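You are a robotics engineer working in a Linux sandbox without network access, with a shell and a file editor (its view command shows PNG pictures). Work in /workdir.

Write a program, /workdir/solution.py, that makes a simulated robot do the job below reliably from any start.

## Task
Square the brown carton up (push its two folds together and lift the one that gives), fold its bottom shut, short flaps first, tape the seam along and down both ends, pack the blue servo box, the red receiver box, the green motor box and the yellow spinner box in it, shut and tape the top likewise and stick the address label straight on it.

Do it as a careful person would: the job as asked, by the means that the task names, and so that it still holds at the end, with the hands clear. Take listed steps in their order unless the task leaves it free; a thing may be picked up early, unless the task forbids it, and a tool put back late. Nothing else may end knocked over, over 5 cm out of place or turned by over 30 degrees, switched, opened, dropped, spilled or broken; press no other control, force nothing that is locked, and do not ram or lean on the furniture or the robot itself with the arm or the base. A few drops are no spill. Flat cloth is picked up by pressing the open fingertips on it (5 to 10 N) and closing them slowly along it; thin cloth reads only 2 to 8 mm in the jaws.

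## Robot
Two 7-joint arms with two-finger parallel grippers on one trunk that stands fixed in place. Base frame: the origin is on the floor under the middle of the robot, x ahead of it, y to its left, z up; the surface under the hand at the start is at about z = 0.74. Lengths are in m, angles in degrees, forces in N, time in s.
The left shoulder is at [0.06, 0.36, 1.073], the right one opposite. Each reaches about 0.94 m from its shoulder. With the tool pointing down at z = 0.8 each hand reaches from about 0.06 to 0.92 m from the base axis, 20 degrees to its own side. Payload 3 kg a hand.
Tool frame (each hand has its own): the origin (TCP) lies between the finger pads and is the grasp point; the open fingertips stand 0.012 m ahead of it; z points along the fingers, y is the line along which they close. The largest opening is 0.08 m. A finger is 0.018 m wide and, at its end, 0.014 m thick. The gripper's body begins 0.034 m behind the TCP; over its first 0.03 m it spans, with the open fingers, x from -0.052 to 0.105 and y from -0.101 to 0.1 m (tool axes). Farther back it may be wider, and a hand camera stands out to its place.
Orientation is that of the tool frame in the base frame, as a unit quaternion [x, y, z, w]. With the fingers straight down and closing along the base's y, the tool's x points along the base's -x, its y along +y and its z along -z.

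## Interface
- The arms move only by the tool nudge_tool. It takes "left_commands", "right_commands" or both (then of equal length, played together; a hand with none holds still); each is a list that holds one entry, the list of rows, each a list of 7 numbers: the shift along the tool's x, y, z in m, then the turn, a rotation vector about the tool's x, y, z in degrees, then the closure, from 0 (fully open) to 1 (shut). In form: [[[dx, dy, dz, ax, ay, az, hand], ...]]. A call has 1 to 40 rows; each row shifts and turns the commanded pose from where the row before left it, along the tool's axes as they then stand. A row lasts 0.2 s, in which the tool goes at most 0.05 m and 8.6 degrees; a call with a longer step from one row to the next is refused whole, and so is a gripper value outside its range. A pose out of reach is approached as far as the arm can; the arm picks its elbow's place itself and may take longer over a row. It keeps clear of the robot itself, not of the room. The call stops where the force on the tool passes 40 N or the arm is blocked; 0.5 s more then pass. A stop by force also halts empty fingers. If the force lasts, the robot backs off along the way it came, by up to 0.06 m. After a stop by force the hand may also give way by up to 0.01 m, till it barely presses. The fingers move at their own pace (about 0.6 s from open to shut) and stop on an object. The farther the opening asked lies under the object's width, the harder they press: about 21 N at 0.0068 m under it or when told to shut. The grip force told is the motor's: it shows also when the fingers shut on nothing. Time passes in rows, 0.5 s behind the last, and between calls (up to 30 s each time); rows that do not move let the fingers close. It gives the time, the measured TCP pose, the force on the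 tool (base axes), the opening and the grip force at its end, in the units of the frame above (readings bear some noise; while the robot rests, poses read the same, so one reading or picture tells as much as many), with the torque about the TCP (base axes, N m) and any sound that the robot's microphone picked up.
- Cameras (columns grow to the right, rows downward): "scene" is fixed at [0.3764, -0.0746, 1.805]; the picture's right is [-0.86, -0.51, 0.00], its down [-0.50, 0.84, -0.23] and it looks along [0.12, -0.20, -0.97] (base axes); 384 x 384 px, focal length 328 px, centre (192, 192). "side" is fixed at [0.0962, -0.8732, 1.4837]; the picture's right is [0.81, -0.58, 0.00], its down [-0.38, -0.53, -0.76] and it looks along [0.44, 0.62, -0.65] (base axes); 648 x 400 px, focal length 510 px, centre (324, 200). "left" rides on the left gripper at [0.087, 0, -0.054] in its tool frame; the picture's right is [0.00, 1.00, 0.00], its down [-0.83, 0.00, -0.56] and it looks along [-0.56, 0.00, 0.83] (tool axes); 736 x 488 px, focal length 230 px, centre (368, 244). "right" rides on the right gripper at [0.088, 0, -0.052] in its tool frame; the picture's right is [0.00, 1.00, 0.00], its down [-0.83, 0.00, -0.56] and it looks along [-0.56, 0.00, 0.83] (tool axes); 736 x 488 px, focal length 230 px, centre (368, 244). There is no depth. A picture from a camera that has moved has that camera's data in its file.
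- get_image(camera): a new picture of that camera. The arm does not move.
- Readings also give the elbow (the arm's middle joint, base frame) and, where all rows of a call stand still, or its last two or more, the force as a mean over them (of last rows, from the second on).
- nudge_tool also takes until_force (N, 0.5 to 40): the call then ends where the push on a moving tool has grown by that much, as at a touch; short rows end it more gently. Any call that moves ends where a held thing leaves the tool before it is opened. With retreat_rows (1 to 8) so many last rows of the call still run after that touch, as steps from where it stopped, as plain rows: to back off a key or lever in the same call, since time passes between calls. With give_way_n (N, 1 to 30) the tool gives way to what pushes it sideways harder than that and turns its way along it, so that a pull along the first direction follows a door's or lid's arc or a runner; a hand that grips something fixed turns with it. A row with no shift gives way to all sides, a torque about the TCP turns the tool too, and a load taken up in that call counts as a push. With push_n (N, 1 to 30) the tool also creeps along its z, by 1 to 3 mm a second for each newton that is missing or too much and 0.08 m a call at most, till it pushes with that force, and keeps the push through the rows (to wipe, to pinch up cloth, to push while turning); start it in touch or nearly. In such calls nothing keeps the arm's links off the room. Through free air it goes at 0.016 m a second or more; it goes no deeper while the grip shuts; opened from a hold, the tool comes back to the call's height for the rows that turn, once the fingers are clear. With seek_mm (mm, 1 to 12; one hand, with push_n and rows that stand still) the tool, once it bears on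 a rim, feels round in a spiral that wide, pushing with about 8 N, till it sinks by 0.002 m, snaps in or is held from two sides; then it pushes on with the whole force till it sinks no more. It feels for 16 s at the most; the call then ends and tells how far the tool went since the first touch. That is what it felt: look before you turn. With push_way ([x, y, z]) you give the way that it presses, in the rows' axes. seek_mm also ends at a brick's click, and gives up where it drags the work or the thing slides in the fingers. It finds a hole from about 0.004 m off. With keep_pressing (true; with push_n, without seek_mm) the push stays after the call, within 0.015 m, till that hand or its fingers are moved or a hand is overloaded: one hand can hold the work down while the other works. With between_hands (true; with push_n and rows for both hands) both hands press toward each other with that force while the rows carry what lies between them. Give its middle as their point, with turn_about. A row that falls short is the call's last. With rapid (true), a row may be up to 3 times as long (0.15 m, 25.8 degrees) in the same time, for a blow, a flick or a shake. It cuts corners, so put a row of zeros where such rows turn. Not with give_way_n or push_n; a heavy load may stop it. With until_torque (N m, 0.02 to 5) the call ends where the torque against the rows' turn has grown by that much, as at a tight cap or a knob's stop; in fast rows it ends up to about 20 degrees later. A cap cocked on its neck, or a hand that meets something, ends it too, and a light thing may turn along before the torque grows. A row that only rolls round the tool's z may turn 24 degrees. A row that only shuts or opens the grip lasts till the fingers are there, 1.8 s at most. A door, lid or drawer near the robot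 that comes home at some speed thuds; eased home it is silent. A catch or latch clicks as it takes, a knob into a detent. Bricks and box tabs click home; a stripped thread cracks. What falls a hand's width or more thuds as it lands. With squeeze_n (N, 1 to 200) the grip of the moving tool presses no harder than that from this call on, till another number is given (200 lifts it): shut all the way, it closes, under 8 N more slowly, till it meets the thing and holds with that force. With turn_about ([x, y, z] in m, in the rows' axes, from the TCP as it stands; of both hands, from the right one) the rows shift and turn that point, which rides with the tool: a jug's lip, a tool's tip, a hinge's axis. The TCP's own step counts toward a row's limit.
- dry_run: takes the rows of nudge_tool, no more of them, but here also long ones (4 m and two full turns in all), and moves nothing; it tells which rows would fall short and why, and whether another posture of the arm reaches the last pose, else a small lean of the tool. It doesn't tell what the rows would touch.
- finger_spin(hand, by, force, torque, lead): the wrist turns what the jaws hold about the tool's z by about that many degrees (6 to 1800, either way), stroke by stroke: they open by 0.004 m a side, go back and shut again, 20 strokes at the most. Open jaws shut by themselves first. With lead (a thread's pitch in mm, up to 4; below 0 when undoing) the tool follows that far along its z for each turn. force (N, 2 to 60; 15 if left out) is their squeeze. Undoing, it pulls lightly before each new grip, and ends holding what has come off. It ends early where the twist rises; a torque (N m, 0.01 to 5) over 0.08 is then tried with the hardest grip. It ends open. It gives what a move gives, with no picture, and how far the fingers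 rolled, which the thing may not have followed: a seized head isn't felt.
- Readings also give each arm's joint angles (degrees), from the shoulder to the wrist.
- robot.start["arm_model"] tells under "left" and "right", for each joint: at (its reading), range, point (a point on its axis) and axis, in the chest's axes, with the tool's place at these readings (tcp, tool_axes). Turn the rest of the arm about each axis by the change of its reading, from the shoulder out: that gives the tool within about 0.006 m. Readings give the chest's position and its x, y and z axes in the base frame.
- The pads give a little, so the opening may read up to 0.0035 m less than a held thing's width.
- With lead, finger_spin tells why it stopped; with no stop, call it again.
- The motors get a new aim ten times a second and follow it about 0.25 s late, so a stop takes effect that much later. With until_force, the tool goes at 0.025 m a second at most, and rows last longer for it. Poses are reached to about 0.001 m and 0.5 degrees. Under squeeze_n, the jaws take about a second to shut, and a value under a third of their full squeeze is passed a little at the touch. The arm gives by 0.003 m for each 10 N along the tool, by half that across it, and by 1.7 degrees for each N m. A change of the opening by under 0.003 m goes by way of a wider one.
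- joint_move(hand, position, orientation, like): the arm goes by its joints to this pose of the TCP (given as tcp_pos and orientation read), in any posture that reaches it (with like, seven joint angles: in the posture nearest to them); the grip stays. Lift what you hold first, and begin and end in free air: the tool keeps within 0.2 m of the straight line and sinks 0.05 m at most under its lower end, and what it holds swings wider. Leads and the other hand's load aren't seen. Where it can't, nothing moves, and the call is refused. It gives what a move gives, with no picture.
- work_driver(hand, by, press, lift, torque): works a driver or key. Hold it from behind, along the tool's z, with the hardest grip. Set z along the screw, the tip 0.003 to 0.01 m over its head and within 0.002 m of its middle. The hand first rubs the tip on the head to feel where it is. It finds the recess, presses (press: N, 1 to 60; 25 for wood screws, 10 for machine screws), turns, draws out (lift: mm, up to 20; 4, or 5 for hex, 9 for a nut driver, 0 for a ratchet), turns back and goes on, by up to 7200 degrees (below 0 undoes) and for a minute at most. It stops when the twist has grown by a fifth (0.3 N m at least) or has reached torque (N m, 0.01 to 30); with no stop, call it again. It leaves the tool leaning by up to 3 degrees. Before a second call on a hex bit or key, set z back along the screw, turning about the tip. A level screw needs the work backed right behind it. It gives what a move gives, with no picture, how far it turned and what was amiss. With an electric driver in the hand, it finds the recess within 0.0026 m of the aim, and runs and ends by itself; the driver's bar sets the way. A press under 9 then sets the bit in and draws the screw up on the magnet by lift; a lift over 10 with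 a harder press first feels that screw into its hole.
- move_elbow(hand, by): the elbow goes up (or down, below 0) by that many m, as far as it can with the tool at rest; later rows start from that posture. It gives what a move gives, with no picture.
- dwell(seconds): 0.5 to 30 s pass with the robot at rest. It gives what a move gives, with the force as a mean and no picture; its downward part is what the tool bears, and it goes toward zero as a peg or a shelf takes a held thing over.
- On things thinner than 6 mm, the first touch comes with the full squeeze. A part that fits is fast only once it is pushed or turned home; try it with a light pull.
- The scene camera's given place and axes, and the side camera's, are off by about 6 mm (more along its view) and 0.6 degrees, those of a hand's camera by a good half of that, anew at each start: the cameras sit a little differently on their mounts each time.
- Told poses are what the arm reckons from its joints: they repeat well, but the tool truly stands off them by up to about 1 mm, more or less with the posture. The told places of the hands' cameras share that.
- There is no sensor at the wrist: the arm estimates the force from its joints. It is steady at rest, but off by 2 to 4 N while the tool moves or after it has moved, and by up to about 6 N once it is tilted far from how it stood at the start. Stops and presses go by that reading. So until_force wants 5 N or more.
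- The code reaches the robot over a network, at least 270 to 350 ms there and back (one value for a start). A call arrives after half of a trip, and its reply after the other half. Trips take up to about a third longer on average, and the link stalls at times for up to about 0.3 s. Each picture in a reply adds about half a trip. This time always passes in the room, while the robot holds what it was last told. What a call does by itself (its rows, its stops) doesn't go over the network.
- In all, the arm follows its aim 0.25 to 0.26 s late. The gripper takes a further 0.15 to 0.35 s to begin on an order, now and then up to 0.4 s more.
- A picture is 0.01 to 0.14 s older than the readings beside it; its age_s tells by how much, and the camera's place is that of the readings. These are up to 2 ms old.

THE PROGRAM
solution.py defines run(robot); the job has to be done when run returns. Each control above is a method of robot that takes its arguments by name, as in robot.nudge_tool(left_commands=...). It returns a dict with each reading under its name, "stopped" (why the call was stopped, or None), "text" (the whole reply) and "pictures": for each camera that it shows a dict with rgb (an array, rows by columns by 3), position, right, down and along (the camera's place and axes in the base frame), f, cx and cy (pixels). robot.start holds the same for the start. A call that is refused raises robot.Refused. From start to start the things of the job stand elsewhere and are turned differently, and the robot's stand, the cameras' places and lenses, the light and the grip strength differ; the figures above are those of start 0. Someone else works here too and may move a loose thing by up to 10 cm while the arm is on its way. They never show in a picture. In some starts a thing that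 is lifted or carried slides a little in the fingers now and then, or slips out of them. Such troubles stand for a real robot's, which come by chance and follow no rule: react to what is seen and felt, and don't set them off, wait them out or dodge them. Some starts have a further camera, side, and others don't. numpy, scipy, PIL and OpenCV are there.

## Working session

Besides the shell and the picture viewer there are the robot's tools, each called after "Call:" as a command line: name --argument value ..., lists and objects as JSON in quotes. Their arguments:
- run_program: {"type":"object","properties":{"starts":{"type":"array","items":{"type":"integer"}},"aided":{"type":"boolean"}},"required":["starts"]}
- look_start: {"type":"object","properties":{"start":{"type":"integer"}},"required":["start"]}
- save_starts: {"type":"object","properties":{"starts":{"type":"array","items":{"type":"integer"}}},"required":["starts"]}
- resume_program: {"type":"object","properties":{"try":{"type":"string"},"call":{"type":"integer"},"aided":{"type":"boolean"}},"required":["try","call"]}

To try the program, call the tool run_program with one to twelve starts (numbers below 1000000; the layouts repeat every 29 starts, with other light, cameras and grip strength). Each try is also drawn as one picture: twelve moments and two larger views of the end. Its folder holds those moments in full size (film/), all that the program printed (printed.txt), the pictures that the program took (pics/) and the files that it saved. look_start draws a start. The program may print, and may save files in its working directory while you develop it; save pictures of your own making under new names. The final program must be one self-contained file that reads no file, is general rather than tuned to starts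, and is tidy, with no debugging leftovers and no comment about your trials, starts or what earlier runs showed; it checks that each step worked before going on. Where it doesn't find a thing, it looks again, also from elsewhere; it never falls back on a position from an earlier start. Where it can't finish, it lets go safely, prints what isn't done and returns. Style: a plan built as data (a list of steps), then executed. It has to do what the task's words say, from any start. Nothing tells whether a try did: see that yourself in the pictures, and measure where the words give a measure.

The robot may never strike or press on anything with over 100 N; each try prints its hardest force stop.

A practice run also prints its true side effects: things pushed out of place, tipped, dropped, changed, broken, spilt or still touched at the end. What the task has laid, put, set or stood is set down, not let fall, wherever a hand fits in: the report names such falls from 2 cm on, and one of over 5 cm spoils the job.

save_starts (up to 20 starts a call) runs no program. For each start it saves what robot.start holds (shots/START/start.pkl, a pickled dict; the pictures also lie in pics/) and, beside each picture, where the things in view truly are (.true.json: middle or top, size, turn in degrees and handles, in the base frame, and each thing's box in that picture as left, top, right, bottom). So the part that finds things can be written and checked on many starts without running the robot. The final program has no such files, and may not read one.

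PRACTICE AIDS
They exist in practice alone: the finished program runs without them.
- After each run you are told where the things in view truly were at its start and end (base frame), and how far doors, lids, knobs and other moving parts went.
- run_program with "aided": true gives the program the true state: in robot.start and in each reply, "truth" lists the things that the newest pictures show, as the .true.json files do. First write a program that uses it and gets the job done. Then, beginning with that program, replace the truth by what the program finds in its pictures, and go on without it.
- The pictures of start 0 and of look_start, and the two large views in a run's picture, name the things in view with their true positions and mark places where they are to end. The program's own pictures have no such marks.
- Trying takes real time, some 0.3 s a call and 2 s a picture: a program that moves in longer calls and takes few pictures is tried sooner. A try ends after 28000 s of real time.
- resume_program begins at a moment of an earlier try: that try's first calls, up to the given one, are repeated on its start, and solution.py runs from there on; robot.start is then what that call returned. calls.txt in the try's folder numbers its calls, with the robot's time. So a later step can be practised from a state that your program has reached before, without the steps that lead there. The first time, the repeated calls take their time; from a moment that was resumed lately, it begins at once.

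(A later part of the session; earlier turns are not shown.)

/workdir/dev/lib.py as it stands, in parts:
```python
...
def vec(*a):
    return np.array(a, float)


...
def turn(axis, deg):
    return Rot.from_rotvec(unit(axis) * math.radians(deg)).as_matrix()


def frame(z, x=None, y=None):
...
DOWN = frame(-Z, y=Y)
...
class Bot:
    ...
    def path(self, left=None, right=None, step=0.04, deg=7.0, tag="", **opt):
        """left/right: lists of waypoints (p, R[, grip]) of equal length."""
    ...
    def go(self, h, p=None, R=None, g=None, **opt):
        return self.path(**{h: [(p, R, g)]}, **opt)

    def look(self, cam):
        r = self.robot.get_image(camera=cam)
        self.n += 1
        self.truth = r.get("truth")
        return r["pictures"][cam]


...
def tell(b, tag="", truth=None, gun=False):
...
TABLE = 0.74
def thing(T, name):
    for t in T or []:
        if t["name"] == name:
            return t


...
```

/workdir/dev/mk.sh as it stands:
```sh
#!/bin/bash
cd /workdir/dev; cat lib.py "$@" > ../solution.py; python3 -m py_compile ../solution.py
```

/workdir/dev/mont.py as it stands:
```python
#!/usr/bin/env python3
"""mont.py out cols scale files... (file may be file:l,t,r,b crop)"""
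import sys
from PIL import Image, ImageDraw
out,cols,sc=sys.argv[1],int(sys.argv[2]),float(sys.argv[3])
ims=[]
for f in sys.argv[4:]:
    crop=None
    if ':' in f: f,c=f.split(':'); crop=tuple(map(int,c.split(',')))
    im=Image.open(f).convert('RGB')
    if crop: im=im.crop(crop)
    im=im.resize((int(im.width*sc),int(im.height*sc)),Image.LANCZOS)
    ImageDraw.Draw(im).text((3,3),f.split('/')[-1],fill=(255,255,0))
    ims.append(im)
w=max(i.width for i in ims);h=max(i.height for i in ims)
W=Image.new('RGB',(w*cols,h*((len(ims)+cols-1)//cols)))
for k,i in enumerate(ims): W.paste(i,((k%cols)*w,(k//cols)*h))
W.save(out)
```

View /tmp/lay0.png

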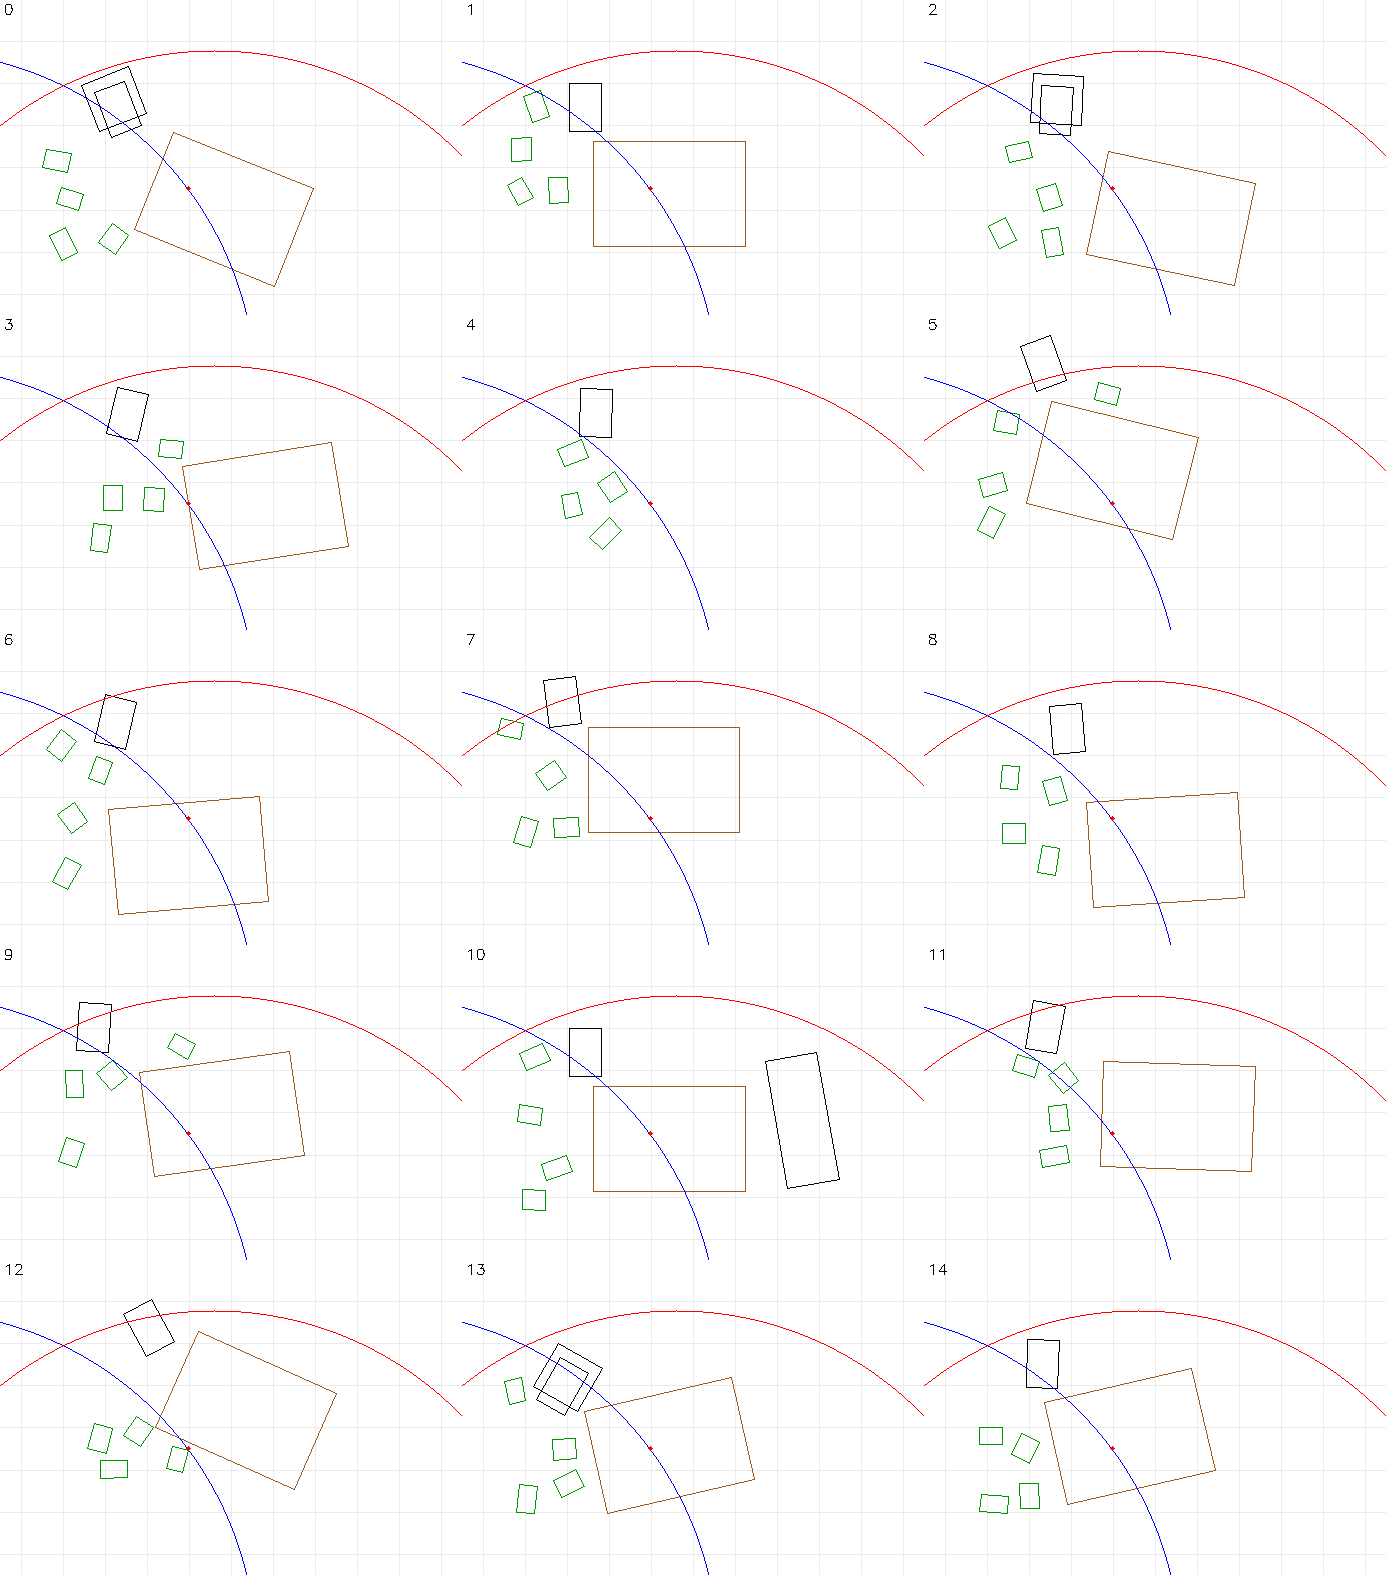

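View /tmp/lay1.png

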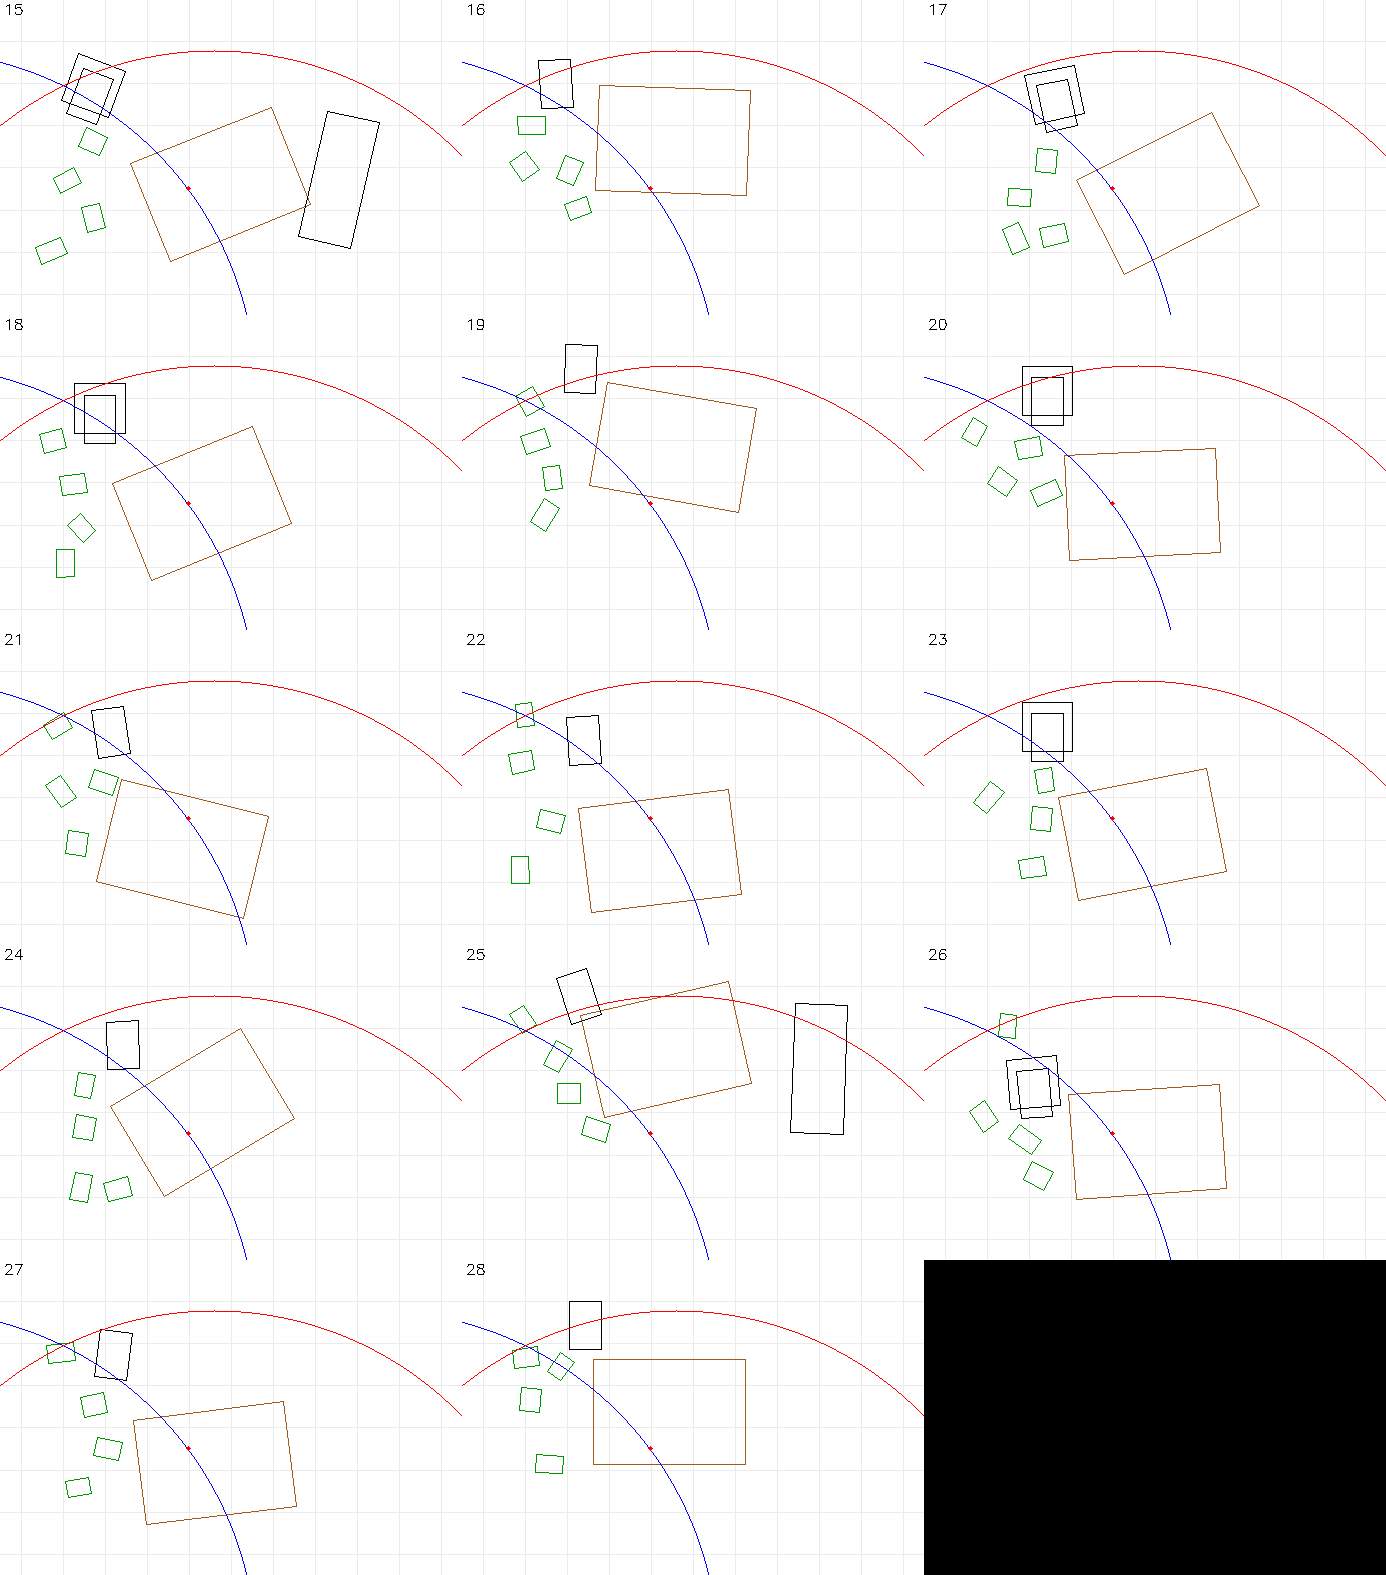

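```bash
cd /workdir; cat runs/009_start10/printed.txt | cut -c1-220; cat runs/009_start10/calls.txt | cut -c1-100 | tail -8
```

```text
[1] t3 |L 538,-142,873 e0,0,0 F-1,-0,2 w80.0 |R 538,-544,874 e-0,-0,-0 F0,1,0 w0.0
[2] t6 |L 539,-142,754 e1,1,0 F-3,-1,1 w0.0 |R 537,-543,755 e-1,0,0 F0,1,1 w0.0
[3] t8 |L 539,-153,754 e1,3,0 F-3,7,2 w0.0 |R 537,-531,755 e-1,-2,0 F0,-6,-1 w0.0
[4] t10 |R 537,-531,770 e-1,-2,0 F-0,-3,-1 w0.0
   T : C[0.538, -0.269, 0.746] y-90 t2 Bb=0 Bt=0 Bw=178 Fb=0 Ft=0 Lb=0 Lt=0 Lw=2 
[5] t11 |L 539,-154,754 e1,4,0 F-5,13,4 w0.0 |R 537,-531,771 e-1,-4,1 F-0,-8,-1 w0.0
   T : C[0.539, -0.269, 0.746] y-90 t3 Bb=0 Bt=0 Bw=178 Fb=0 Ft=0 Lb=0 Lt=0 Lw=2 
[6] t12 |L 539,-154,754 e1,6,0 F-4,15,4 w0.0 |R 536,-531,771 e-2,-7,1 F-1,-14,1 w0.0
   T : C[0.538, -0.269, 0.746] y-90 t3 Bb=0 Bt=0 Bw=178 Fb=0 Ft=0 Lb=0 Lt=0 Lw=2 
[7] t13 |L 540,-154,753 e2,8,-0 F-5,19,4 w0.0 |R 536,-531,771 e-2,-8,1 F0,-19,2 w0.0
   T : C[0.539, -0.269, 0.742] y-90 t0 Bb=0 Bt=0 Bw=172 Fb=0 Ft=0 Lb=0 Lt=0 Lw=8 
[8] t17 |L 540,-154,753 e2,3,-0 F-3,10,4 w0.0 |R 538,-511,830 e-1,-2,0 F-1,-6,1 w0.0
   T : C[0.54, -0.27, 0.742] y-90 t0 Bb=0 Bt=0 Bw=148 Fb=0 Ft=0 Lb=0 Lt=0 Lw=32 
[9]tilt t18 |L 539,-154,754 e1,2,-0 F-2,5,2 w0.0 |R 537,-511,830 e-1,-1,1 F-1,-5,1 w0.0
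[10]a45 t20 |R 538,-487,861 e-0,-1,1 F0,-4,1 w0.0
   T : C[0.538, -0.272, 0.742] y-90 t0 Bb=0 Bt=0 Bw=132 Fb=0 Ft=0 Lb=0 Lt=0 Lw=48 
[11]tilt t21 |L 538,-153,755 e0,0,0 F-4,2,4 w0.0 |R 538,-487,861 e-0,-1,1 F-2,-4,1 w0.0
[12]a60 t23 |R 537,-455,885 e-1,-0,0 F0,-1,-0 w0.0
   T : C[0.538, -0.272, 0.745] y-90 t2 Bb=0 Bt=0 Bw=115 Fb=0 Ft=0 Lb=0 Lt=0 Lw=65 
[13]tilt t24 |L 538,-154,755 e0,-0,0 F-4,1,2 w0.0 |R 537,-455,885 e-1,-1,1 F-0,-2,2 w0.0
[14]a75 t25 |R 537,-419,899 e-1,-0,-1 F0,-2,-1 w0.0
   T : C[0.538, -0.273, 0.746] y-90 t2 Bb=0 Bt=0 Bw=100 Fb=0 Ft=0 Lb=0 Lt=0 Lw=80 
[15]tilt t26 |L 538,-154,755 e0,-0,0 F-4,-0,3 w0.0 |R 537,-419,899 e-1,-0,-0 F0,-1,-1 w0.0
[16]a90 t28 |R 538,-379,905 e-1,0,0 F-1,-4,0 w0.0
   T : C[0.539, -0.305, 0.746] y-90 t0 Bb=0 Bt=0 Bw=74 Fb=0 Ft=0 Lb=0 Lt=0 Lw=106 
[19]back t32 |R 538,-458,899 e0,-4,14 F-6,-9,32 w0.0
   T : C[0.539, -0.299, 0.742] y-90 t0 Bb=0 Bt=0 Bw=109 Fb=0 Ft=0 Lb=0 Lt=0 Lw=71 
13 23.8 s nudge_tool
14 25.4 s nudge_tool
15 26.5 s nudge_tool
16 28.1 s nudge_tool
17 28.5 s get_image
18 29.0 s get_image
19 31.8 s nudge_tool
20 32.3 s get_image
```

```bash
cd /workdir; cat >> dev/lib.py <<'EOF'


def now(b, name):
    t = thing(b.last.get("truth"), "brown carton " + name)
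    return None if t is None else t["now"]
EOF
cat > dev/e6.py <<'EOF'

def run(robot):
    b = Bot(robot); tell(b)
    p,R=b.cmd['right']
    b.go('right',p+vec(0,-0.1,0.02),step=0.01); tell(b)
    pl,Rl=b.cmd['left']
    b.path(left=[(pl+vec(0,0.02,0.05),Rl),(vec(0.5,0.1,1.0),Rl)],right=[(p+vec(0,-0.14,0.06),R),(p+vec(0,-0.14,0.06),turn(X,20)@DOWN,0.625)])
    b.look('side'); tell(b,'',b.truth)
    Rn=turn(X,20)@DOWN
    w=0.03
    def state():
        T=b.truth; c=thing(T,'brown carton'); th=thing(T,'brown carton left wall')
        th=th['now'] if th else 180-thing(T,'brown carton back wall')['now']
        return vec(c['centre'][0],c['centre'][1]-0.105,TABLE+0.003),th
    def notch(B,th,dz=0.0,dy=0.0):
        a=math.radians(th)
        C=B+vec(0,-0.15*math.cos(a),0.15*math.sin(a)+0.003)
        d=0.032 if th<70 else 0.032-0.012*min(1,(th-70)/50)
        tip=C+vec(0,d+dy,dz)
        return tip-Rn@vec(0,w/2,0.012),Rn
    for top in (120,135,150):
        B,th=state()
        b.path(right=[notch(B,th,0.03,-0.008),notch(B,th,0.002,-0.008)],step=0.02)
        b.path(right=[notch(B,t,-0.004) for t in np.linspace(th,90,12)[1:]],tag='90'); tell(b)
        b.path(right=[notch(B,t,-0.004) for t in np.linspace(90,top,12)[1:]],tag=str(top)); tell(b)
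        b.look('side')
        b.path(right=[notch(B,t,0.0) for t in np.linspace(top,top-60,16)[1:]]+[notch(B,top-62,0.04,-0.02)],step=0.01,tag='back'); tell(b)
        b.look('side'); tell(b,'',b.truth)
EOF
dev/mk.sh e6.py
```

```text
(no output)
```

Call:
resume_program --try "009_start10" --call 16 --aided true

```text
start 10: the program ran to its end; ended at 81 s after 21 calls; force stops 0; side effects: none; picture: runs/016_start10/film.png
truly, at the start (base frame, m): brown carton middle [0.538, -0.269, 0.742], turned -90.0 degrees; blue servo box middle [0.733, -0.023, 0.754], turned -156.0 degrees; brown carton inside top [0.494, -0.269, 0.818], turned -90.0 degrees; red receiver box middle [0.469, -0.076, 0.752], turned -161.0 degrees; green motor box middle [0.393, -0.022, 0.76], turned -1.0 degrees; yellow spinner box middle [0.595, -0.012, 0.758], turned 171.0 degrees; address label middle [0.743, -0.144, 0.815], turned -90.0 degrees; brown carton back bottom flap middle [0.449, -0.419, 0.751], turned to 0.0 degrees (shut 90.0, open 0.0); brown carton back wall middle [0.538, -0.419, 0.751], turned to 178.0 degrees (shut 90.0, open 0.0); brown carton back top flap middle [0.627, -0.419, 0.751], turned to 0.0 degrees (shut 90.0, open 0.0); grey sock middle [0.705, 0.126, 0.771], its own corners (two of the hem, then the upper outer ends) [[0.659, 0.146, 0.743], [0.695, 0.106, 0.754], [0.713, 0.134, 0.741], [0.73, 0.181, 0.742]], the middle of its top edge [0.713, 0.139, 0.83], 22% lying open; red tape gun middle [0.582, -0.66, 0.769], turned 10.0 degrees; grey sock middle [0.561, 0.13, 0.769], its own corners (two of the hem, then the upper outer ends) [[0.535, 0.095, 0.745], [0.59, 0.147, 0.749], [0.548, 0.166, 0.75], [0.593, 0.171, 0.75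]], the middle of its top edge [0.559, 0.091, 0.775], 21% lying open; brown carton front bottom flap middle [0.449, -0.269, 0.742], turned to 0.0 degrees (shut 90.0, open 0.0); brown carton left bottom flap middle [0.453, -0.239, 0.748], turned to 0.0 degrees (shut 90.0, open 0.0); brown carton left wall middle [0.538, -0.239, 0.748], turned to 2.0 degrees (shut 90.0, open 0.0)
truly, at the end (base frame, m): brown carton middle [0.538, -0.147, 0.742], turned -88.0 degrees; blue servo box middle [0.733, -0.023, 0.754], turned -156.0 degrees; brown carton inside top [0.493, -0.148, 0.818], turned -88.0 degrees; red receiver box middle [0.47, -0.011, 0.752], turned -175.0 degrees; green motor box middle [0.392, -0.02, 0.76], turned 1.0 degrees; yellow spinner box middle [0.595, -0.01, 0.758], turned 172.0 degrees; address label middle [0.743, -0.144, 0.815], turned -90.0 degrees; brown carton back wall middle [0.543, -0.284, 0.806], turned to 156.3 degrees (shut 90.0, open 0.0); brown carton back bottom flap middle [0.454, -0.287, 0.806], turned to 0.0 degrees (shut 90.0, open 0.0); brown carton back top flap middle [0.631, -0.281, 0.806], turned to 0.0 degrees (shut 90.0, open 0.0); brown carton right bottom flap middle [0.459, -0.324, 0.772], turned to -0.0 degrees (shut 90.0, open 0.0); grey sock middle [0.561, 0.13, 0.769], its own corners (two of the hem, then the upper outer ends) [[0.535, 0.095, 0.745], [0.59, 0.147, 0.749], [0.548, 0.166, 0.75], [0.593, 0.171, 0.75]], the middle of its top edge [0.559, 0.091, 0.775], 21% lying open; yellow polishing cloth middle [0.383, 0.151, 0.763], its own corners [[0.462, 0.175, 0.743], [0.442, 0.101, 0.75], [0.401, 0.096, 0.741], [0.357, 0.234, 0.742]], 22% lying open; brown carton left wall middle [0.537, -0.109, 0.776], turned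 to 23.7 degrees (shut 90.0, open 0.0); brown carton front bottom flap middle [0.449, -0.149, 0.742], turned to 0.0 degrees (shut 90.0, open 0.0); brown carton left bottom flap middle [0.452, -0.112, 0.776], turned to 0.0 degrees (shut 90.0, open 0.0)
truly, parts that move: brown carton back bottom flap turns from 90 (shut) to 0 (open) degrees: 0 at the start, 0 to 0 on the way, 0 at the end; brown carton back wall turns from 90 (shut) to 0 (open) degrees: 178 at the start, 74.5 to 178 on the way, 156.3 at the end; brown carton back top flap turns from 90 (shut) to 0 (open) degrees: 0 at the start, 0 to 0 on the way, 0 at the end; brown carton front bottom flap turns from 90 (shut) to 0 (open) degrees: 0 at the start, 0 to 0 on the way, 0 at the end; brown carton left bottom flap turns from 90 (shut) to 0 (open) degrees: 0 at the start, 0 to 0 on the way, 0 at the end; brown carton left wall turns from 90 (shut) to 0 (open) degrees: 2 at the start, 2 to 105.5 on the way, 23.7 at the end; brown carton right wall turns from 90 (shut) to 0 (open) degrees: 105.5 at the start, 21.1 to 105.5 on the way, 23.7 at the end; brown carton left top flap turns from 90 (shut) to 0 (open) degrees: 0 at the start, 0 to 0 on the way, 0 at the end
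   T : C[0.539, -0.305, 0.746] y-90 t0 Bb=0 Bt=0 Bw=74 Ft=0 Lb=0 Lt=0 Lw=106 Rb=-0 Rt=-0 Rw=106 
[1] t31 |R 537,-480,924 e-0,-0,-1 F0,1,1 w0.0
   T : C[0.539, -0.275, 0.742] y-90 t0 Bb=0 Bt=0 Bw=136 Fb=0 Ft=0 Lb=0 Lt=0 Lw=44 Rb=-0 Rw=44 
[2] t35 |L 498,98,999 e-2,-2,-1 F-3,-2,-0 w0.0 |R 538,-520,964 e0,-1,-1 F1,2,-0 w30.0
   T : C[0.539, -0.275, 0.742] y-90 t0 Bb=0 Bt=0 Bw=136 Rb=-0 Rt=-0 Rw=44 
[4] t38 |R 538,-482,857 e-1,0,-1 F1,1,1 w30.0
[5]90 t41 |R 539,-371,898 e-0,-0,-0 F1,-1,-1 w30.0
   T : C[0.539, -0.247, 0.742] y-90 t0 Bb=0 Bt=0 Bw=136 Fb=0 Ft=0 Lt=0 Lw=44 Rb=-0 Rt=-0 Rw=44 
[6]120 t44 |R 538,-303,878 e-1,0,-0 F1,0,0 w30.0
   T : C[0.539, -0.247, 0.742] y-90 t0 Bb=0 Bt=0 Bw=136 Ft=0 Lb=0 Lt=0 Lw=44 Rb=-0 Rt=-0 Rw=44 
[8]back t50 |R 538,-466,918 e-1,-1,-1 F0,2,-1 w30.0
   T : C[0.539, -0.247, 0.742] y-90 t0 Bb=0 Bt=0 Bw=136 Fb=0 Rb=-0 Rt=-0 Rw=44 
   T : C[0.539, -0.247, 0.742] y-90 t0 Bb=0 Bt=0 Bw=136 Fb=0 Rb=-0 Rt=-0 Rw=44 
[10] t53 |R 539,-454,857 e-0,0,-1 F1,1,1 w30.0
[11]90 t56 |R 539,-343,897 e-0,-0,-1 F0,0,0 w30.0
   T : C[0.539, -0.218, 0.742] y-90 t0 Bb=0 Bt=0 Bw=136 Fb=0 Ft=0 Lt=0 Lw=44 Rb=-0 Rt=-0 Rw=44 
[12]135 t59 |R 539,-244,854 e-0,0,-0 F1,0,1 w30.0
   T : C[0.539, -0.203, 0.742] y-90 t0 Bb=0 Bt=0 Bw=145 Fb=0 Ft=0 Lb=0 Lt=0 Lw=35 Rw=35 
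[14]back t65 |R 539,-403,935 e-0,-0,-1 F0,2,-1 w30.0
   T : C[0.539, -0.203, 0.742] y-90 t0 Bb=0 Bt=0 Bw=146 Lw=34 Rb=-0 Rt=-0 Rw=34 
   T : C[0.539, -0.203, 0.742] y-90 t0 Bb=0 Bt=0 Bw=146 Lw=34 Rb=-0 Rt=-0 Rw=34 
[16] t68 |R 539,-426,838 e-0,-0,-2 F0,2,1 w30.0
[17]90 t70 |R 539,-299,897 e-0,-0,-1 F0,-0,-0 w30.0
   T : C[0.538, -0.173, 0.742] y-89 t0 Bb=0 Bt=0 Bw=136 Fb=0 Ft=0 Lw=44 Rb=-0 Rt=-0 Rw=44 
[18]150 t74 |R 539,-176,823 e0,1,-0 F0,0,1 w30.0
   T : C[0.538, -0.146, 0.742] y-88 t0 Bb=0 Bt=0 Bw=159 Fb=0 Ft=0 Lb=0 Lt=0 Lw=21 Rw=21 
[20]back t80 |R 539,-324,940 e-0,0,-2 F1,2,-1 w30.0
   T : C[0.538, -0.147, 0.742] y-88 t0 Bb=0 Bt=0 Bw=156 Lw=24 Rb=-0 Rt=-0 Rw=24 
   T : C[0.538, -0.147, 0.742] y-88 t0 Bb=0 Bt=0 Bw=156 Lw=24 Rb=-0 Rt=-0 Rw=24
```

```bash
cd /workdir; cat > dev/e6.py <<'EOF'

def run(robot):
    b = Bot(robot); tell(b)
    R0=frame(-Z, x=-Y)
    def fin(C,lean,over=0.008):
        R=turn(X,-lean)@R0
        return C+R@vec(0.008,0,-0.012+over),R
    c=thing(b.last['truth'],'brown carton')
    B=vec(0.538,c['centre'][1]-0.105,TABLE+0.006)
    def C(th,dr=0.0):
        a=math.radians(th); return B+(0.15+dr)*vec(0,-math.cos(a),math.sin(a))+vec(0,-0.002,0.002)
    b.path(right=[fin(C(106),12,0.003),fin(C(106),30,0.008)],step=0.004,deg=3); tell(b)
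    b.path(right=[fin(C(108,-0.003),30)],step=0.002); tell(b)
    pl,Rl=b.cmd['left']
    b.path(left=[(pl+vec(0,0.03,0.06),Rl),(vec(0.5,0.1,1.0),Rl)],step=0.02); tell(b)
    b.look('side')
    for a0,a1 in ((108,120),(120,135),(135,148)):
        b.path(right=[fin(C(t,-0.003),30) for t in np.linspace(a0,a1,6)[1:]],tag=str(a1)); tell(b)
    b.look('side')
    b.path(right=[fin(C(t,-0.001),30) for t in np.linspace(148,120,12)[1:]],tag='back'); tell(b)
    b.path(right=[fin(C(t,0.003),30) for t in np.linspace(120,100,10)[1:]],tag='back'); tell(b)
    b.path(right=[fin(C(t,0.006),30) for t in np.linspace(100,70,10)[1:]],tag='back'); tell(b)
    b.go('right',b.cmd['right'][0]+vec(0,-0.05,0.05))
    b.look('side'); tell(b,'',b.truth)
EOF
dev/mk.sh e6.py
```

```text
(no output)
```

Call:
resume_program --try "009_start10" --call 16 --aided true

```text
start 10: the program ran to its end; ended at 52 s after 13 calls; force stops 2, the hardest at 47 N; side effects: none; picture: runs/017_start10/film.png
truly, at the start (base frame, m): brown carton middle [0.538, -0.269, 0.742], turned -90.0 degrees; blue servo box middle [0.733, -0.023, 0.754], turned -156.0 degrees; brown carton inside top [0.494, -0.269, 0.818], turned -90.0 degrees; red receiver box middle [0.469, -0.076, 0.752], turned -161.0 degrees; green motor box middle [0.393, -0.022, 0.76], turned -1.0 degrees; yellow spinner box middle [0.595, -0.012, 0.758], turned 171.0 degrees; address label middle [0.743, -0.144, 0.815], turned -90.0 degrees; brown carton back bottom flap middle [0.449, -0.419, 0.751], turned to 0.0 degrees (shut 90.0, open 0.0); brown carton back wall middle [0.538, -0.419, 0.751], turned to 178.0 degrees (shut 90.0, open 0.0); brown carton back top flap middle [0.627, -0.419, 0.751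], turned to 0.0 degrees (shut 90.0, open 0.0); grey sock middle [0.705, 0.126, 0.771], its own corners (two of the hem, then the upper outer ends) [[0.659, 0.146, 0.743], [0.695, 0.106, 0.754], [0.713, 0.134, 0.741], [0.73, 0.181, 0.742]], the middle of its top edge [0.713, 0.139, 0.83], 22% lying open; red tape gun middle [0.582, -0.66, 0.769], turned 10.0 degrees; grey sock middle [0.561, 0.13, 0.769], its own corners (two of the hem, then the upper outer ends) [[0.535, 0.095, 0.745], [0.59, 0.147, 0.749], [0.548, 0.166, 0.75], [0.593, 0.171, 0.75]], the middle of its top edge [0.559, 0.091, 0.775], 21% lying open; brown carton front bottom flap middle [0.449, -0.269, 0.742], turned to 0.0 degrees (shut 90.0, open 0.0); brown carton left bottom flap middle [0.453, -0.239, 0.748], turned to 0.0 degrees (shut 90.0, open 0.0); brown carton left wall middle [0.538, -0.239, 0.748], turned to 2.0 degrees (shut 90.0, open 0.0)
truly, at the end (base frame, m): brown carton middle [0.538, -0.312, 0.742], turned -90.0 degrees; blue servo box middle [0.733, -0.023, 0.754], turned -156.0 degrees; red receiver box middle [0.469, -0.076, 0.752], turned -161.0 degrees; green motor box middle [0.393, -0.022, 0.76], turned -1.0 degrees; yellow spinner box middle [0.595, -0.012, 0.758], turned 171.0 degrees; address label middle [0.743, -0.144, 0.815], turned -90.0 degrees; brown carton right wall middle [0.538, -0.421, 0.819], turned to 88.5 degrees (shut 90.0, open 0.0); brown carton right bottom flap middle [0.453, -0.421, 0.818], turned to -0.0 degrees (shut 90.0, open 0.0); brown carton right top flap middle [0.623, -0.421, 0.818], turned to -0.0 degrees (shut 90.0, open 0.0); brown carton back wall middle [0.538, -0.316, 0.895], turned to 91.5 degrees (shut 90.0, open 0.0); brown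 carton back bottom flap middle [0.449, -0.316, 0.895], turned to 0.0 degrees (shut 90.0, open 0.0); brown carton back top flap middle [0.627, -0.316, 0.895], turned to 0.0 degrees (shut 90.0, open 0.0); red tape gun middle [0.582, -0.66, 0.769], turned 10.0 degrees; grey sock middle [0.561, 0.13, 0.769], its own corners (two of the hem, then the upper outer ends) [[0.535, 0.095, 0.745], [0.59, 0.147, 0.749], [0.548, 0.166, 0.75], [0.593, 0.171, 0.75]], the middle of its top edge [0.559, 0.091, 0.775], 21% lying open; yellow polishing cloth middle [0.383, 0.151, 0.763], its own corners [[0.462, 0.175, 0.743], [0.442, 0.101, 0.75], [0.401, 0.096, 0.741], [0.357, 0.234, 0.742]], 22% lying open; brown carton front bottom flap middle [0.449, -0.312, 0.742], turned to 0.1 degrees (shut 90.0, open 0.0)
truly, parts that move: brown carton back bottom flap turns from 90 (shut) to 0 (open) degrees: 0 at the start, 0 to 0 on the way, 0 at the end; brown carton back wall turns from 90 (shut) to 0 (open) degrees: 178 at the start, 45 to 178 on the way, 91.5 at the end; brown carton back top flap turns from 90 (shut) to 0 (open) degrees: 0 at the start, 0 to 0 on the way, 0 at the end; brown carton front bottom flap turns from 90 (shut) to 0 (open) degrees: 0 at the start, 0 to 0.1 on the way, 0.1 at the end; brown carton left bottom flap turns from 90 (shut) to 0 (open) degrees: 0 at the start, 0 to 0 on the way, 0 at the end; brown carton left wall turns from 90 (shut) to 0 (open) degrees: 2 at the start, 2 to 135 on the way, 101.3 at the end; brown carton right wall turns from 90 (shut) to 0 (open) degrees: 105.5 at the start, 88.5 to 135 on the way, 88.5 at the end; brown carton left top flap turns from 90 (shut) to 0 (open) degrees: 0 at the start, 0 to 0 on the way, 0 at the end
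   T : C[0.539, -0.305, 0.746] y-90 t0 Bb=0 Bt=0 Bw=74 Ft=0 Lb=0 Lt=0 Lw=106 Rb=-0 Rt=-0 Rw=106 
[1] t30 |R 539,-374,903 e1,1,3 F-2,0,8 w0.0
   T : C[0.539, -0.306, 0.742] y-90 t0 Bb=0 Bt=0 Bw=74 Ft=0 Lb=0 Lt=0 Lw=106 Rb=-0 Rt=-0 Rw=106 
[2] t32 |R 539,-369,900 e1,2,5 F-2,-0,11 w0.0
   T : C[0.539, -0.31, 0.743] y-90 t0 Bb=0 Bt=0 Bw=70 Ft=0 Lb=0 Lt=0 Lw=110 Rb=-0 Rt=-0 Rw=110 
[3] t37 |L 499,97,999 e-1,-3,-1 F-3,-2,-1 w0.0
   T : C[0.539, -0.311, 0.742] y-90 t0 Bb=0 Bt=0 Bw=70 Fb=0 Ft=0 Lb=0 Lw=110 Rb=-0 Rt=-0 Rw=110 
[5]120 t39 |R 539,-340,886 e1,4,4 F-1,2,9 w0.0
   T : C[0.539, -0.311, 0.742] y-90 t0 Bb=0 Bt=0 Bw=58 Fb=0 Ft=0 Lb=0 Lw=122 Rb=-0 Rt=-0 Rw=122 
[6]135 t41 |R 539,-314,866 e1,-1,6 F-2,-8,16 w0.0
   T : C[0.54, -0.313, 0.742] y-90 t0 Bb=0 Bt=0 Bw=45 Fb=0 Ft=0 Lb=0 Lw=135 Rb=-0 Rt=-0 Rw=135 
[7]148 t42 |R 542,-308,866 e4,-16,33 F-0,1,9 w12.0 STOP stopped in row 3 (right hand): the force on the tool passed its limit at 47 N (the readings are from after the
   T : C[0.538, -0.307, 0.742] y-90 t0 Bb=0 Bt=0 Bw=45 Fb=0 Ft=0 Lt=0 Lw=135 Rb=-0 Rt=-0 Rw=135 
[9]back t44 |R 542,-307,866 e3,35,-19 F-2,1,5 w0.2 STOP stopped in row 2 (right hand): the force on the tool passed its limit at 40 N (the readings are from after the
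   T : C[0.541, -0.306, 0.742] y-90 t0 Bb=0 Bt=0 Bw=45 Fb=0 Ft=0 Lt=0 Lw=135 Rb=-0 Rt=-0 Rw=135 
[10]back t47 |R 537,-391,906 e-1,-1,-0 F-1,2,0 w0.0
   T : C[0.538, -0.312, 0.742] y-90 t0 Bb=0 Bt=0 Bw=79 Fb=0 Ft=0 Lb=0 Lw=101 Rb=-0 Rt=-0 Rw=101 
[11]back t50 |R 538,-471,901 e-1,-1,-1 F-2,2,1 w0.0
   T : C[0.538, -0.312, 0.742] y-90 t0 Bb=0 Bt=0 Bw=92 Fb=0 Ft=0 Rb=-0 Rt=-0 Rw=88 
[12] t51 |R 537,-521,952 e-1,-0,0 F-1,2,-0 w0.0
   T : C[0.538, -0.312, 0.742] y-90 t0 Bb=0 Bt=0 Bw=92 Fb=0 Rb=-0 Rt=-0 Rw=88
```

```bash
cd /workdir; ls runs/017_start10/pics runs/017_start10/film; python3 dev/mont.py /tmp/a.png 2 1.0 runs/017_start10/pics/0{2,3}*_side.png
```

```text
runs/017_start10/film:
00_26s.png
01_26s.png
02_32s.png
03_32s.png
04_39s.png
05_39s.png
06_44s.png
07_44s.png
08_50s.png
09_50s.png
10_52s.png
11_52s.png

runs/017_start10/pics:
027_side.json
027_side.png
032_side.json
032_side.png
039_side.json
039_side.png
```

View /tmp/a.png

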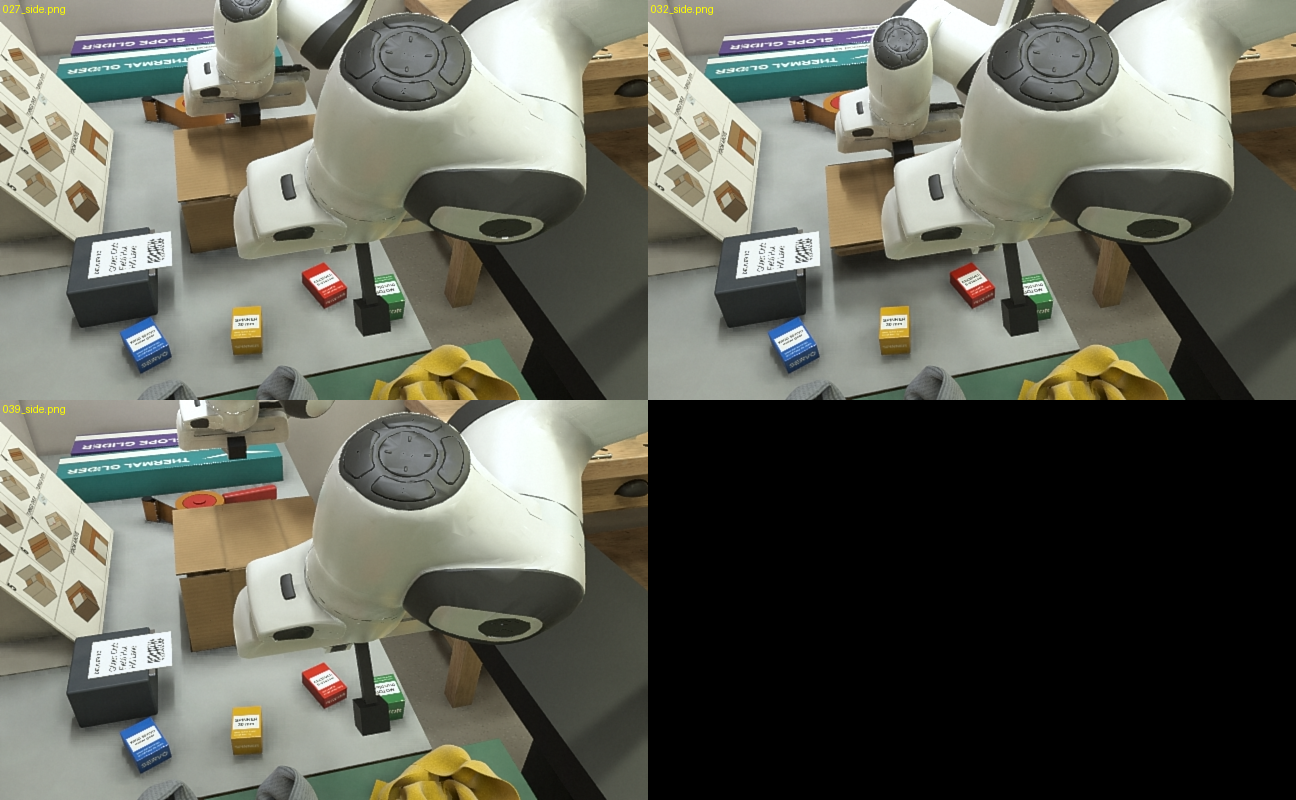

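```bash
cd /workdir; tail -3 runs/017_start10/calls.txt; cat >> dev/lib.py <<'EOF'


def tip(point, n, R):
    """TCP pose at which the shut fingertips just touch, at point, a face that they push along n."""
    m = R.T @ n
    return point - R @ vec(0.009 * np.clip(m[0] * 8, -1, 1), 0.014 * np.clip(m[1] * 8, -1, 1), 0.012), R


def spit(mid, a, half, beta, roll):
    """Both hands' poses on an axis a (toward the left hand); roll 0: cameras toward the robot, 90: up."""
    back = np.cross(Z, a)
    out = []
    for s in (1, -1):
        n = -s * a
        R = frame(n, x=turn(a, roll) @ back)
        R = turn(np.cross(Z, n), beta) @ R
        out.append(tip(mid + s * a * half, n, R))
    return out
EOF
cat > dev/e7.py <<'EOF'

def run(robot):
    b = Bot(robot); tell(b)
    def both(seq,**k):
        ok=b.path(left=[s[0]+(1,) for s in seq],right=[s[1]+(1,) for s in seq],**k)
        print('    qL',b.last['left_joint angles'],'qR',b.last['right_joint angles']); tell(b)
        return ok
    c=vec(0.538,-0.314,0.818); a=Y; H=0.108
    m=c+Z*0.03
    both([spit(m+Z*0.12,a,H+0.03,35,0),spit(m,a,H+0.03,35,0)])
    both([spit(m,a,H+0.005,35,0),spit(m,a,H-0.003,35,0)],step=0.005)
    both([spit(m+Z*0.03,a,H-0.003,35,0),spit(m+Z*0.1,a,H-0.003,10,0)],step=0.01,deg=3)
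    b.look('side')
    both([spit(m+Z*0.1,a,H-0.003,10,r) for r in np.linspace(0,90,20)[1:]])
    b.look('side')
    e=vec(c[0]+0.03,c[1],0.8655)
    both([spit(e+Z*0.02,a,H-0.003,15,90),spit(e,a,H-0.003,15,90)],step=0.005)
    both([spit(e,a,H+0.005,15,90),spit(e,a,H+0.05,15,90)],step=0.004)
    b.look('side'); tell(b,'',b.truth)
EOF
dev/mk.sh e7.py
```

```text
27 49.8 s nudge_tool
28 51.1 s nudge_tool
29 51.4 s get_image
```

Call:
resume_program --try "017_start10" --call 29 --aided true

```text
start 10: the program ran to its end; ended at 76 s after 9 calls; force stops 2, the hardest at 47 N; side effects: none; picture: runs/018_start10/film.png
truly, at the start (base frame, m): brown carton middle [0.538, -0.269, 0.742], turned -90.0 degrees; blue servo box middle [0.733, -0.023, 0.754], turned -156.0 degrees; brown carton inside top [0.494, -0.269, 0.818], turned -90.0 degrees; red receiver box middle [0.469, -0.076, 0.752], turned -161.0 degrees; green motor box middle [0.393, -0.022, 0.76], turned -1.0 degrees; yellow spinner box middle [0.595, -0.012, 0.758], turned 171.0 degrees; address label middle [0.743, -0.144, 0.815], turned -90.0 degrees; brown carton back bottom flap middle [0.449, -0.419, 0.751], turned to 0.0 degrees (shut 90.0, open 0.0); brown carton back wall middle [0.538, -0.419, 0.751], turned to 178.0 degrees (shut 90.0, open 0.0); brown carton back top flap middle [0.627, -0.419, 0.751], turned to 0.0 degrees (shut 90.0, open 0.0); grey sock middle [0.705, 0.126, 0.771], its own corners (two of the hem, then the upper outer ends) [[0.659, 0.146, 0.743], [0.695, 0.106, 0.754], [0.713, 0.134, 0.741], [0.73, 0.181, 0.742]], the middle of its top edge [0.713, 0.139, 0.83], 22% lying open; red tape gun middle [0.582, -0.66, 0.769], turned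 10.0 degrees; grey sock middle [0.561, 0.13, 0.769], its own corners (two of the hem, then the upper outer ends) [[0.535, 0.095, 0.745], [0.59, 0.147, 0.749], [0.548, 0.166, 0.75], [0.593, 0.171, 0.75]], the middle of its top edge [0.559, 0.091, 0.775], 21% lying open; brown carton front bottom flap middle [0.449, -0.269, 0.742], turned to 0.0 degrees (shut 90.0, open 0.0); brown carton left bottom flap middle [0.453, -0.239, 0.748], turned to 0.0 degrees (shut 90.0, open 0.0); brown carton left wall middle [0.538, -0.239, 0.748], turned to 2.0 degrees (shut 90.0, open 0.0)
truly, at the end (base frame, m): brown carton middle [0.476, -0.313, 0.866], turned -90.0 degrees; blue servo box middle [0.733, -0.023, 0.754], turned -156.0 degrees; brown carton inside top [0.552, -0.313, 0.911], turned -90.0 degrees; red receiver box middle [0.469, -0.076, 0.752], turned -161.0 degrees; green motor box middle [0.393, -0.022, 0.76], turned -1.0 degrees; yellow spinner box middle [0.595, -0.012, 0.758], turned 171.0 degrees; address label middle [0.743, -0.144, 0.815], turned -90.0 degrees; brown carton left wall middle [0.552, -0.207, 0.866], turned to 89.7 degrees (shut 90.0, open 0.0); brown carton right wall middle [0.553, -0.421, 0.866], turned to 89.7 degrees (shut 90.0, open 0.0); brown carton left top flap middle [0.552, -0.207, 0.782], turned to 0.0 degrees (shut 90.0, open 0.0); brown carton right top flap middle [0.552, -0.421, 0.782], turned to -0.0 degrees (shut 90.0, open 0.0); brown carton left bottom flap middle [0.553, -0.207, 0.951], turned to 0.0 degrees (shut 90.0, open 0.0); brown carton right bottom flap middle [0.552, -0.421, 0.951], turned to -0.0 degrees (shut 90.0, open 0.0); brown carton back wall middle [0.629, -0.314, 0.866], turned to 90.3 degrees (shut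 90.0, open 0.0); red tape gun middle [0.582, -0.66, 0.769], turned 10.0 degrees; brown carton back top flap middle [0.629, -0.314, 0.778], turned to 0.2 degrees (shut 90.0, open 0.0)
truly, parts that move: brown carton back bottom flap turns from 90 (shut) to 0 (open) degrees: 0 at the start, 0 to 0 on the way, 0 at the end; brown carton back wall turns from 90 (shut) to 0 (open) degrees: 178 at the start, 45 to 178 on the way, 90.3 at the end; brown carton back top flap turns from 90 (shut) to 0 (open) degrees: 0 at the start, 0 to 0.5 on the way, 0.2 at the end; brown carton front bottom flap turns from 90 (shut) to 0 (open) degrees: 0 at the start, 0 to 0.1 on the way, 0.1 at the end; brown carton left bottom flap turns from 90 (shut) to 0 (open) degrees: 0 at the start, 0 to 0 on the way, 0 at the end; brown carton left wall turns from 90 (shut) to 0 (open) degrees: 2 at the start, 2 to 135 on the way, 89.7 at the end; brown carton right wall turns from 90 (shut) to 0 (open) degrees: 105.5 at the start, 88.5 to 135 on the way, 89.7 at the end; brown carton left top flap turns from 90 (shut) to 0 (open) degrees: 0 at the start, 0 to 0 on the way, 0 at the end
   T : C[0.538, -0.312, 0.742] y-90 t0 Bb=0 Bt=0 Bw=92 Fb=0 Rb=-0 Rt=-0 Rw=88 
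[1] t56 |L 538,-158,843 e0,0,-1 F-7,-4,0 w0.0 |R 538,-470,844 e-0,-1,1 F2,1,2 w0.0
    qL [-6.5, 62.4, 59.1, 109.0, 36.3, 1.6, -16.9] qR [-23.7, 29.1, -5.1, 119.4, 50.6, 75.1, -62.8]
   T : C[0.538, -0.312, 0.742] y-90 t0 Bb=0 Bt=0 Bw=92 Fb=0 Lb=0 Lt=0 Lw=88 Rb=-0 Rt=-0 Rw=88 
[2] t59 |L 539,-188,843 e1,3,-0 F-6,6,0 w0.0 |R 538,-440,843 e0,-3,-0 F1,-6,0 w0.0
    qL [-0.9, 62.8, 56.9, 104.2, 36.2, 2.0, -14.3] qR [-21.7, 27.2, -3.5, 122.7, 52.8, 72.1, -62.3]
   T : C[0.539, -0.312, 0.742] y-90 t0 Bb=0 Bt=0 Bw=91 Fb=0 Lb=0 Lt=0 Lw=89 Rb=-0 Rt=-0 Rw=89 
[3] t62 |L 538,-192,936 e0,3,-1 F-6,5,-3 w0.0 |R 537,-436,936 e-1,-3,-0 F-0,-6,1 w0.0
    qL [-18.6, 86.4, 81.1, 109.7, 31.7, -1.1, -31.2] qR [-30.0, 27.8, -1.6, 116.8, 58.3, 99.3, -60.8]
   T : C[0.538, -0.313, 0.841] y-90 t0 Bb=0 Bt=0 Bw=91 Lb=0 Lt=0 Lw=89 Rb=-0 Rt=-0 Rw=89 
[5] t67 |L 540,-192,940 e2,3,-1 F-7,6,-2 w0.0 |R 538,-436,941 e0,-4,-0 F1,-6,1 w0.0
    qL [-15.0, 73.4, 75.9, 104.1, 69.0, 8.7, 33.2] qR [-24.1, 27.4, -8.2, 117.0, 60.5, 101.6, 28.8]
   T : C[0.447, -0.313, 0.932] y-90 t86 Bb=0 Bt=0 Bw=91 Lb=0 Lt=0 Lw=89 Rb=-0 Rt=-0 Rw=89 
[7] t72 |L 569,-191,861 e1,4,1 F-7,4,4 w0.0 |R 568,-436,862 e0,-3,2 F1,-7,7 w0.0
    qL [-8.3, 74.3, 65.5, 96.0, 63.4, 13.3, 37.9] qR [-22.5, 38.2, -7.0, 109.8, 61.0, 94.5, 25.8]
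   T : C[0.476, -0.314, 0.866] y-90 t90 Bb=0 Bt=0 Bw=90 Ft=1 Lb=0 Lt=0 Lw=90 Rb=-0 Rt=-0 Rw=90 
[8] t76 |L 567,-142,860 e-1,-0,-0 F-7,-4,0 w0.0 |R 568,-486,859 e-1,0,-1 F2,1,2 w0.0
    qL [-15.9, 72.0, 65.9, 103.6, 64.2, 14.7, 35.7] qR [-25.9, 41.7, -8.5, 103.5, 58.0, 98.7, 26.2]
   T : C[0.476, -0.313, 0.866] y-90 t90 Bb=0 Bt=0 Bw=90 Lb=0 Lt=0 Lw=90 Rb=-0 Rt=-0 Rw=90 
   T : C[0.476, -0.313, 0.866] y-90 t90 Bb=0 Bt=0 Bw=90 Lb=0 Lt=0 Lw=90 Rb=-0 Rt=-0 Rw=90
```

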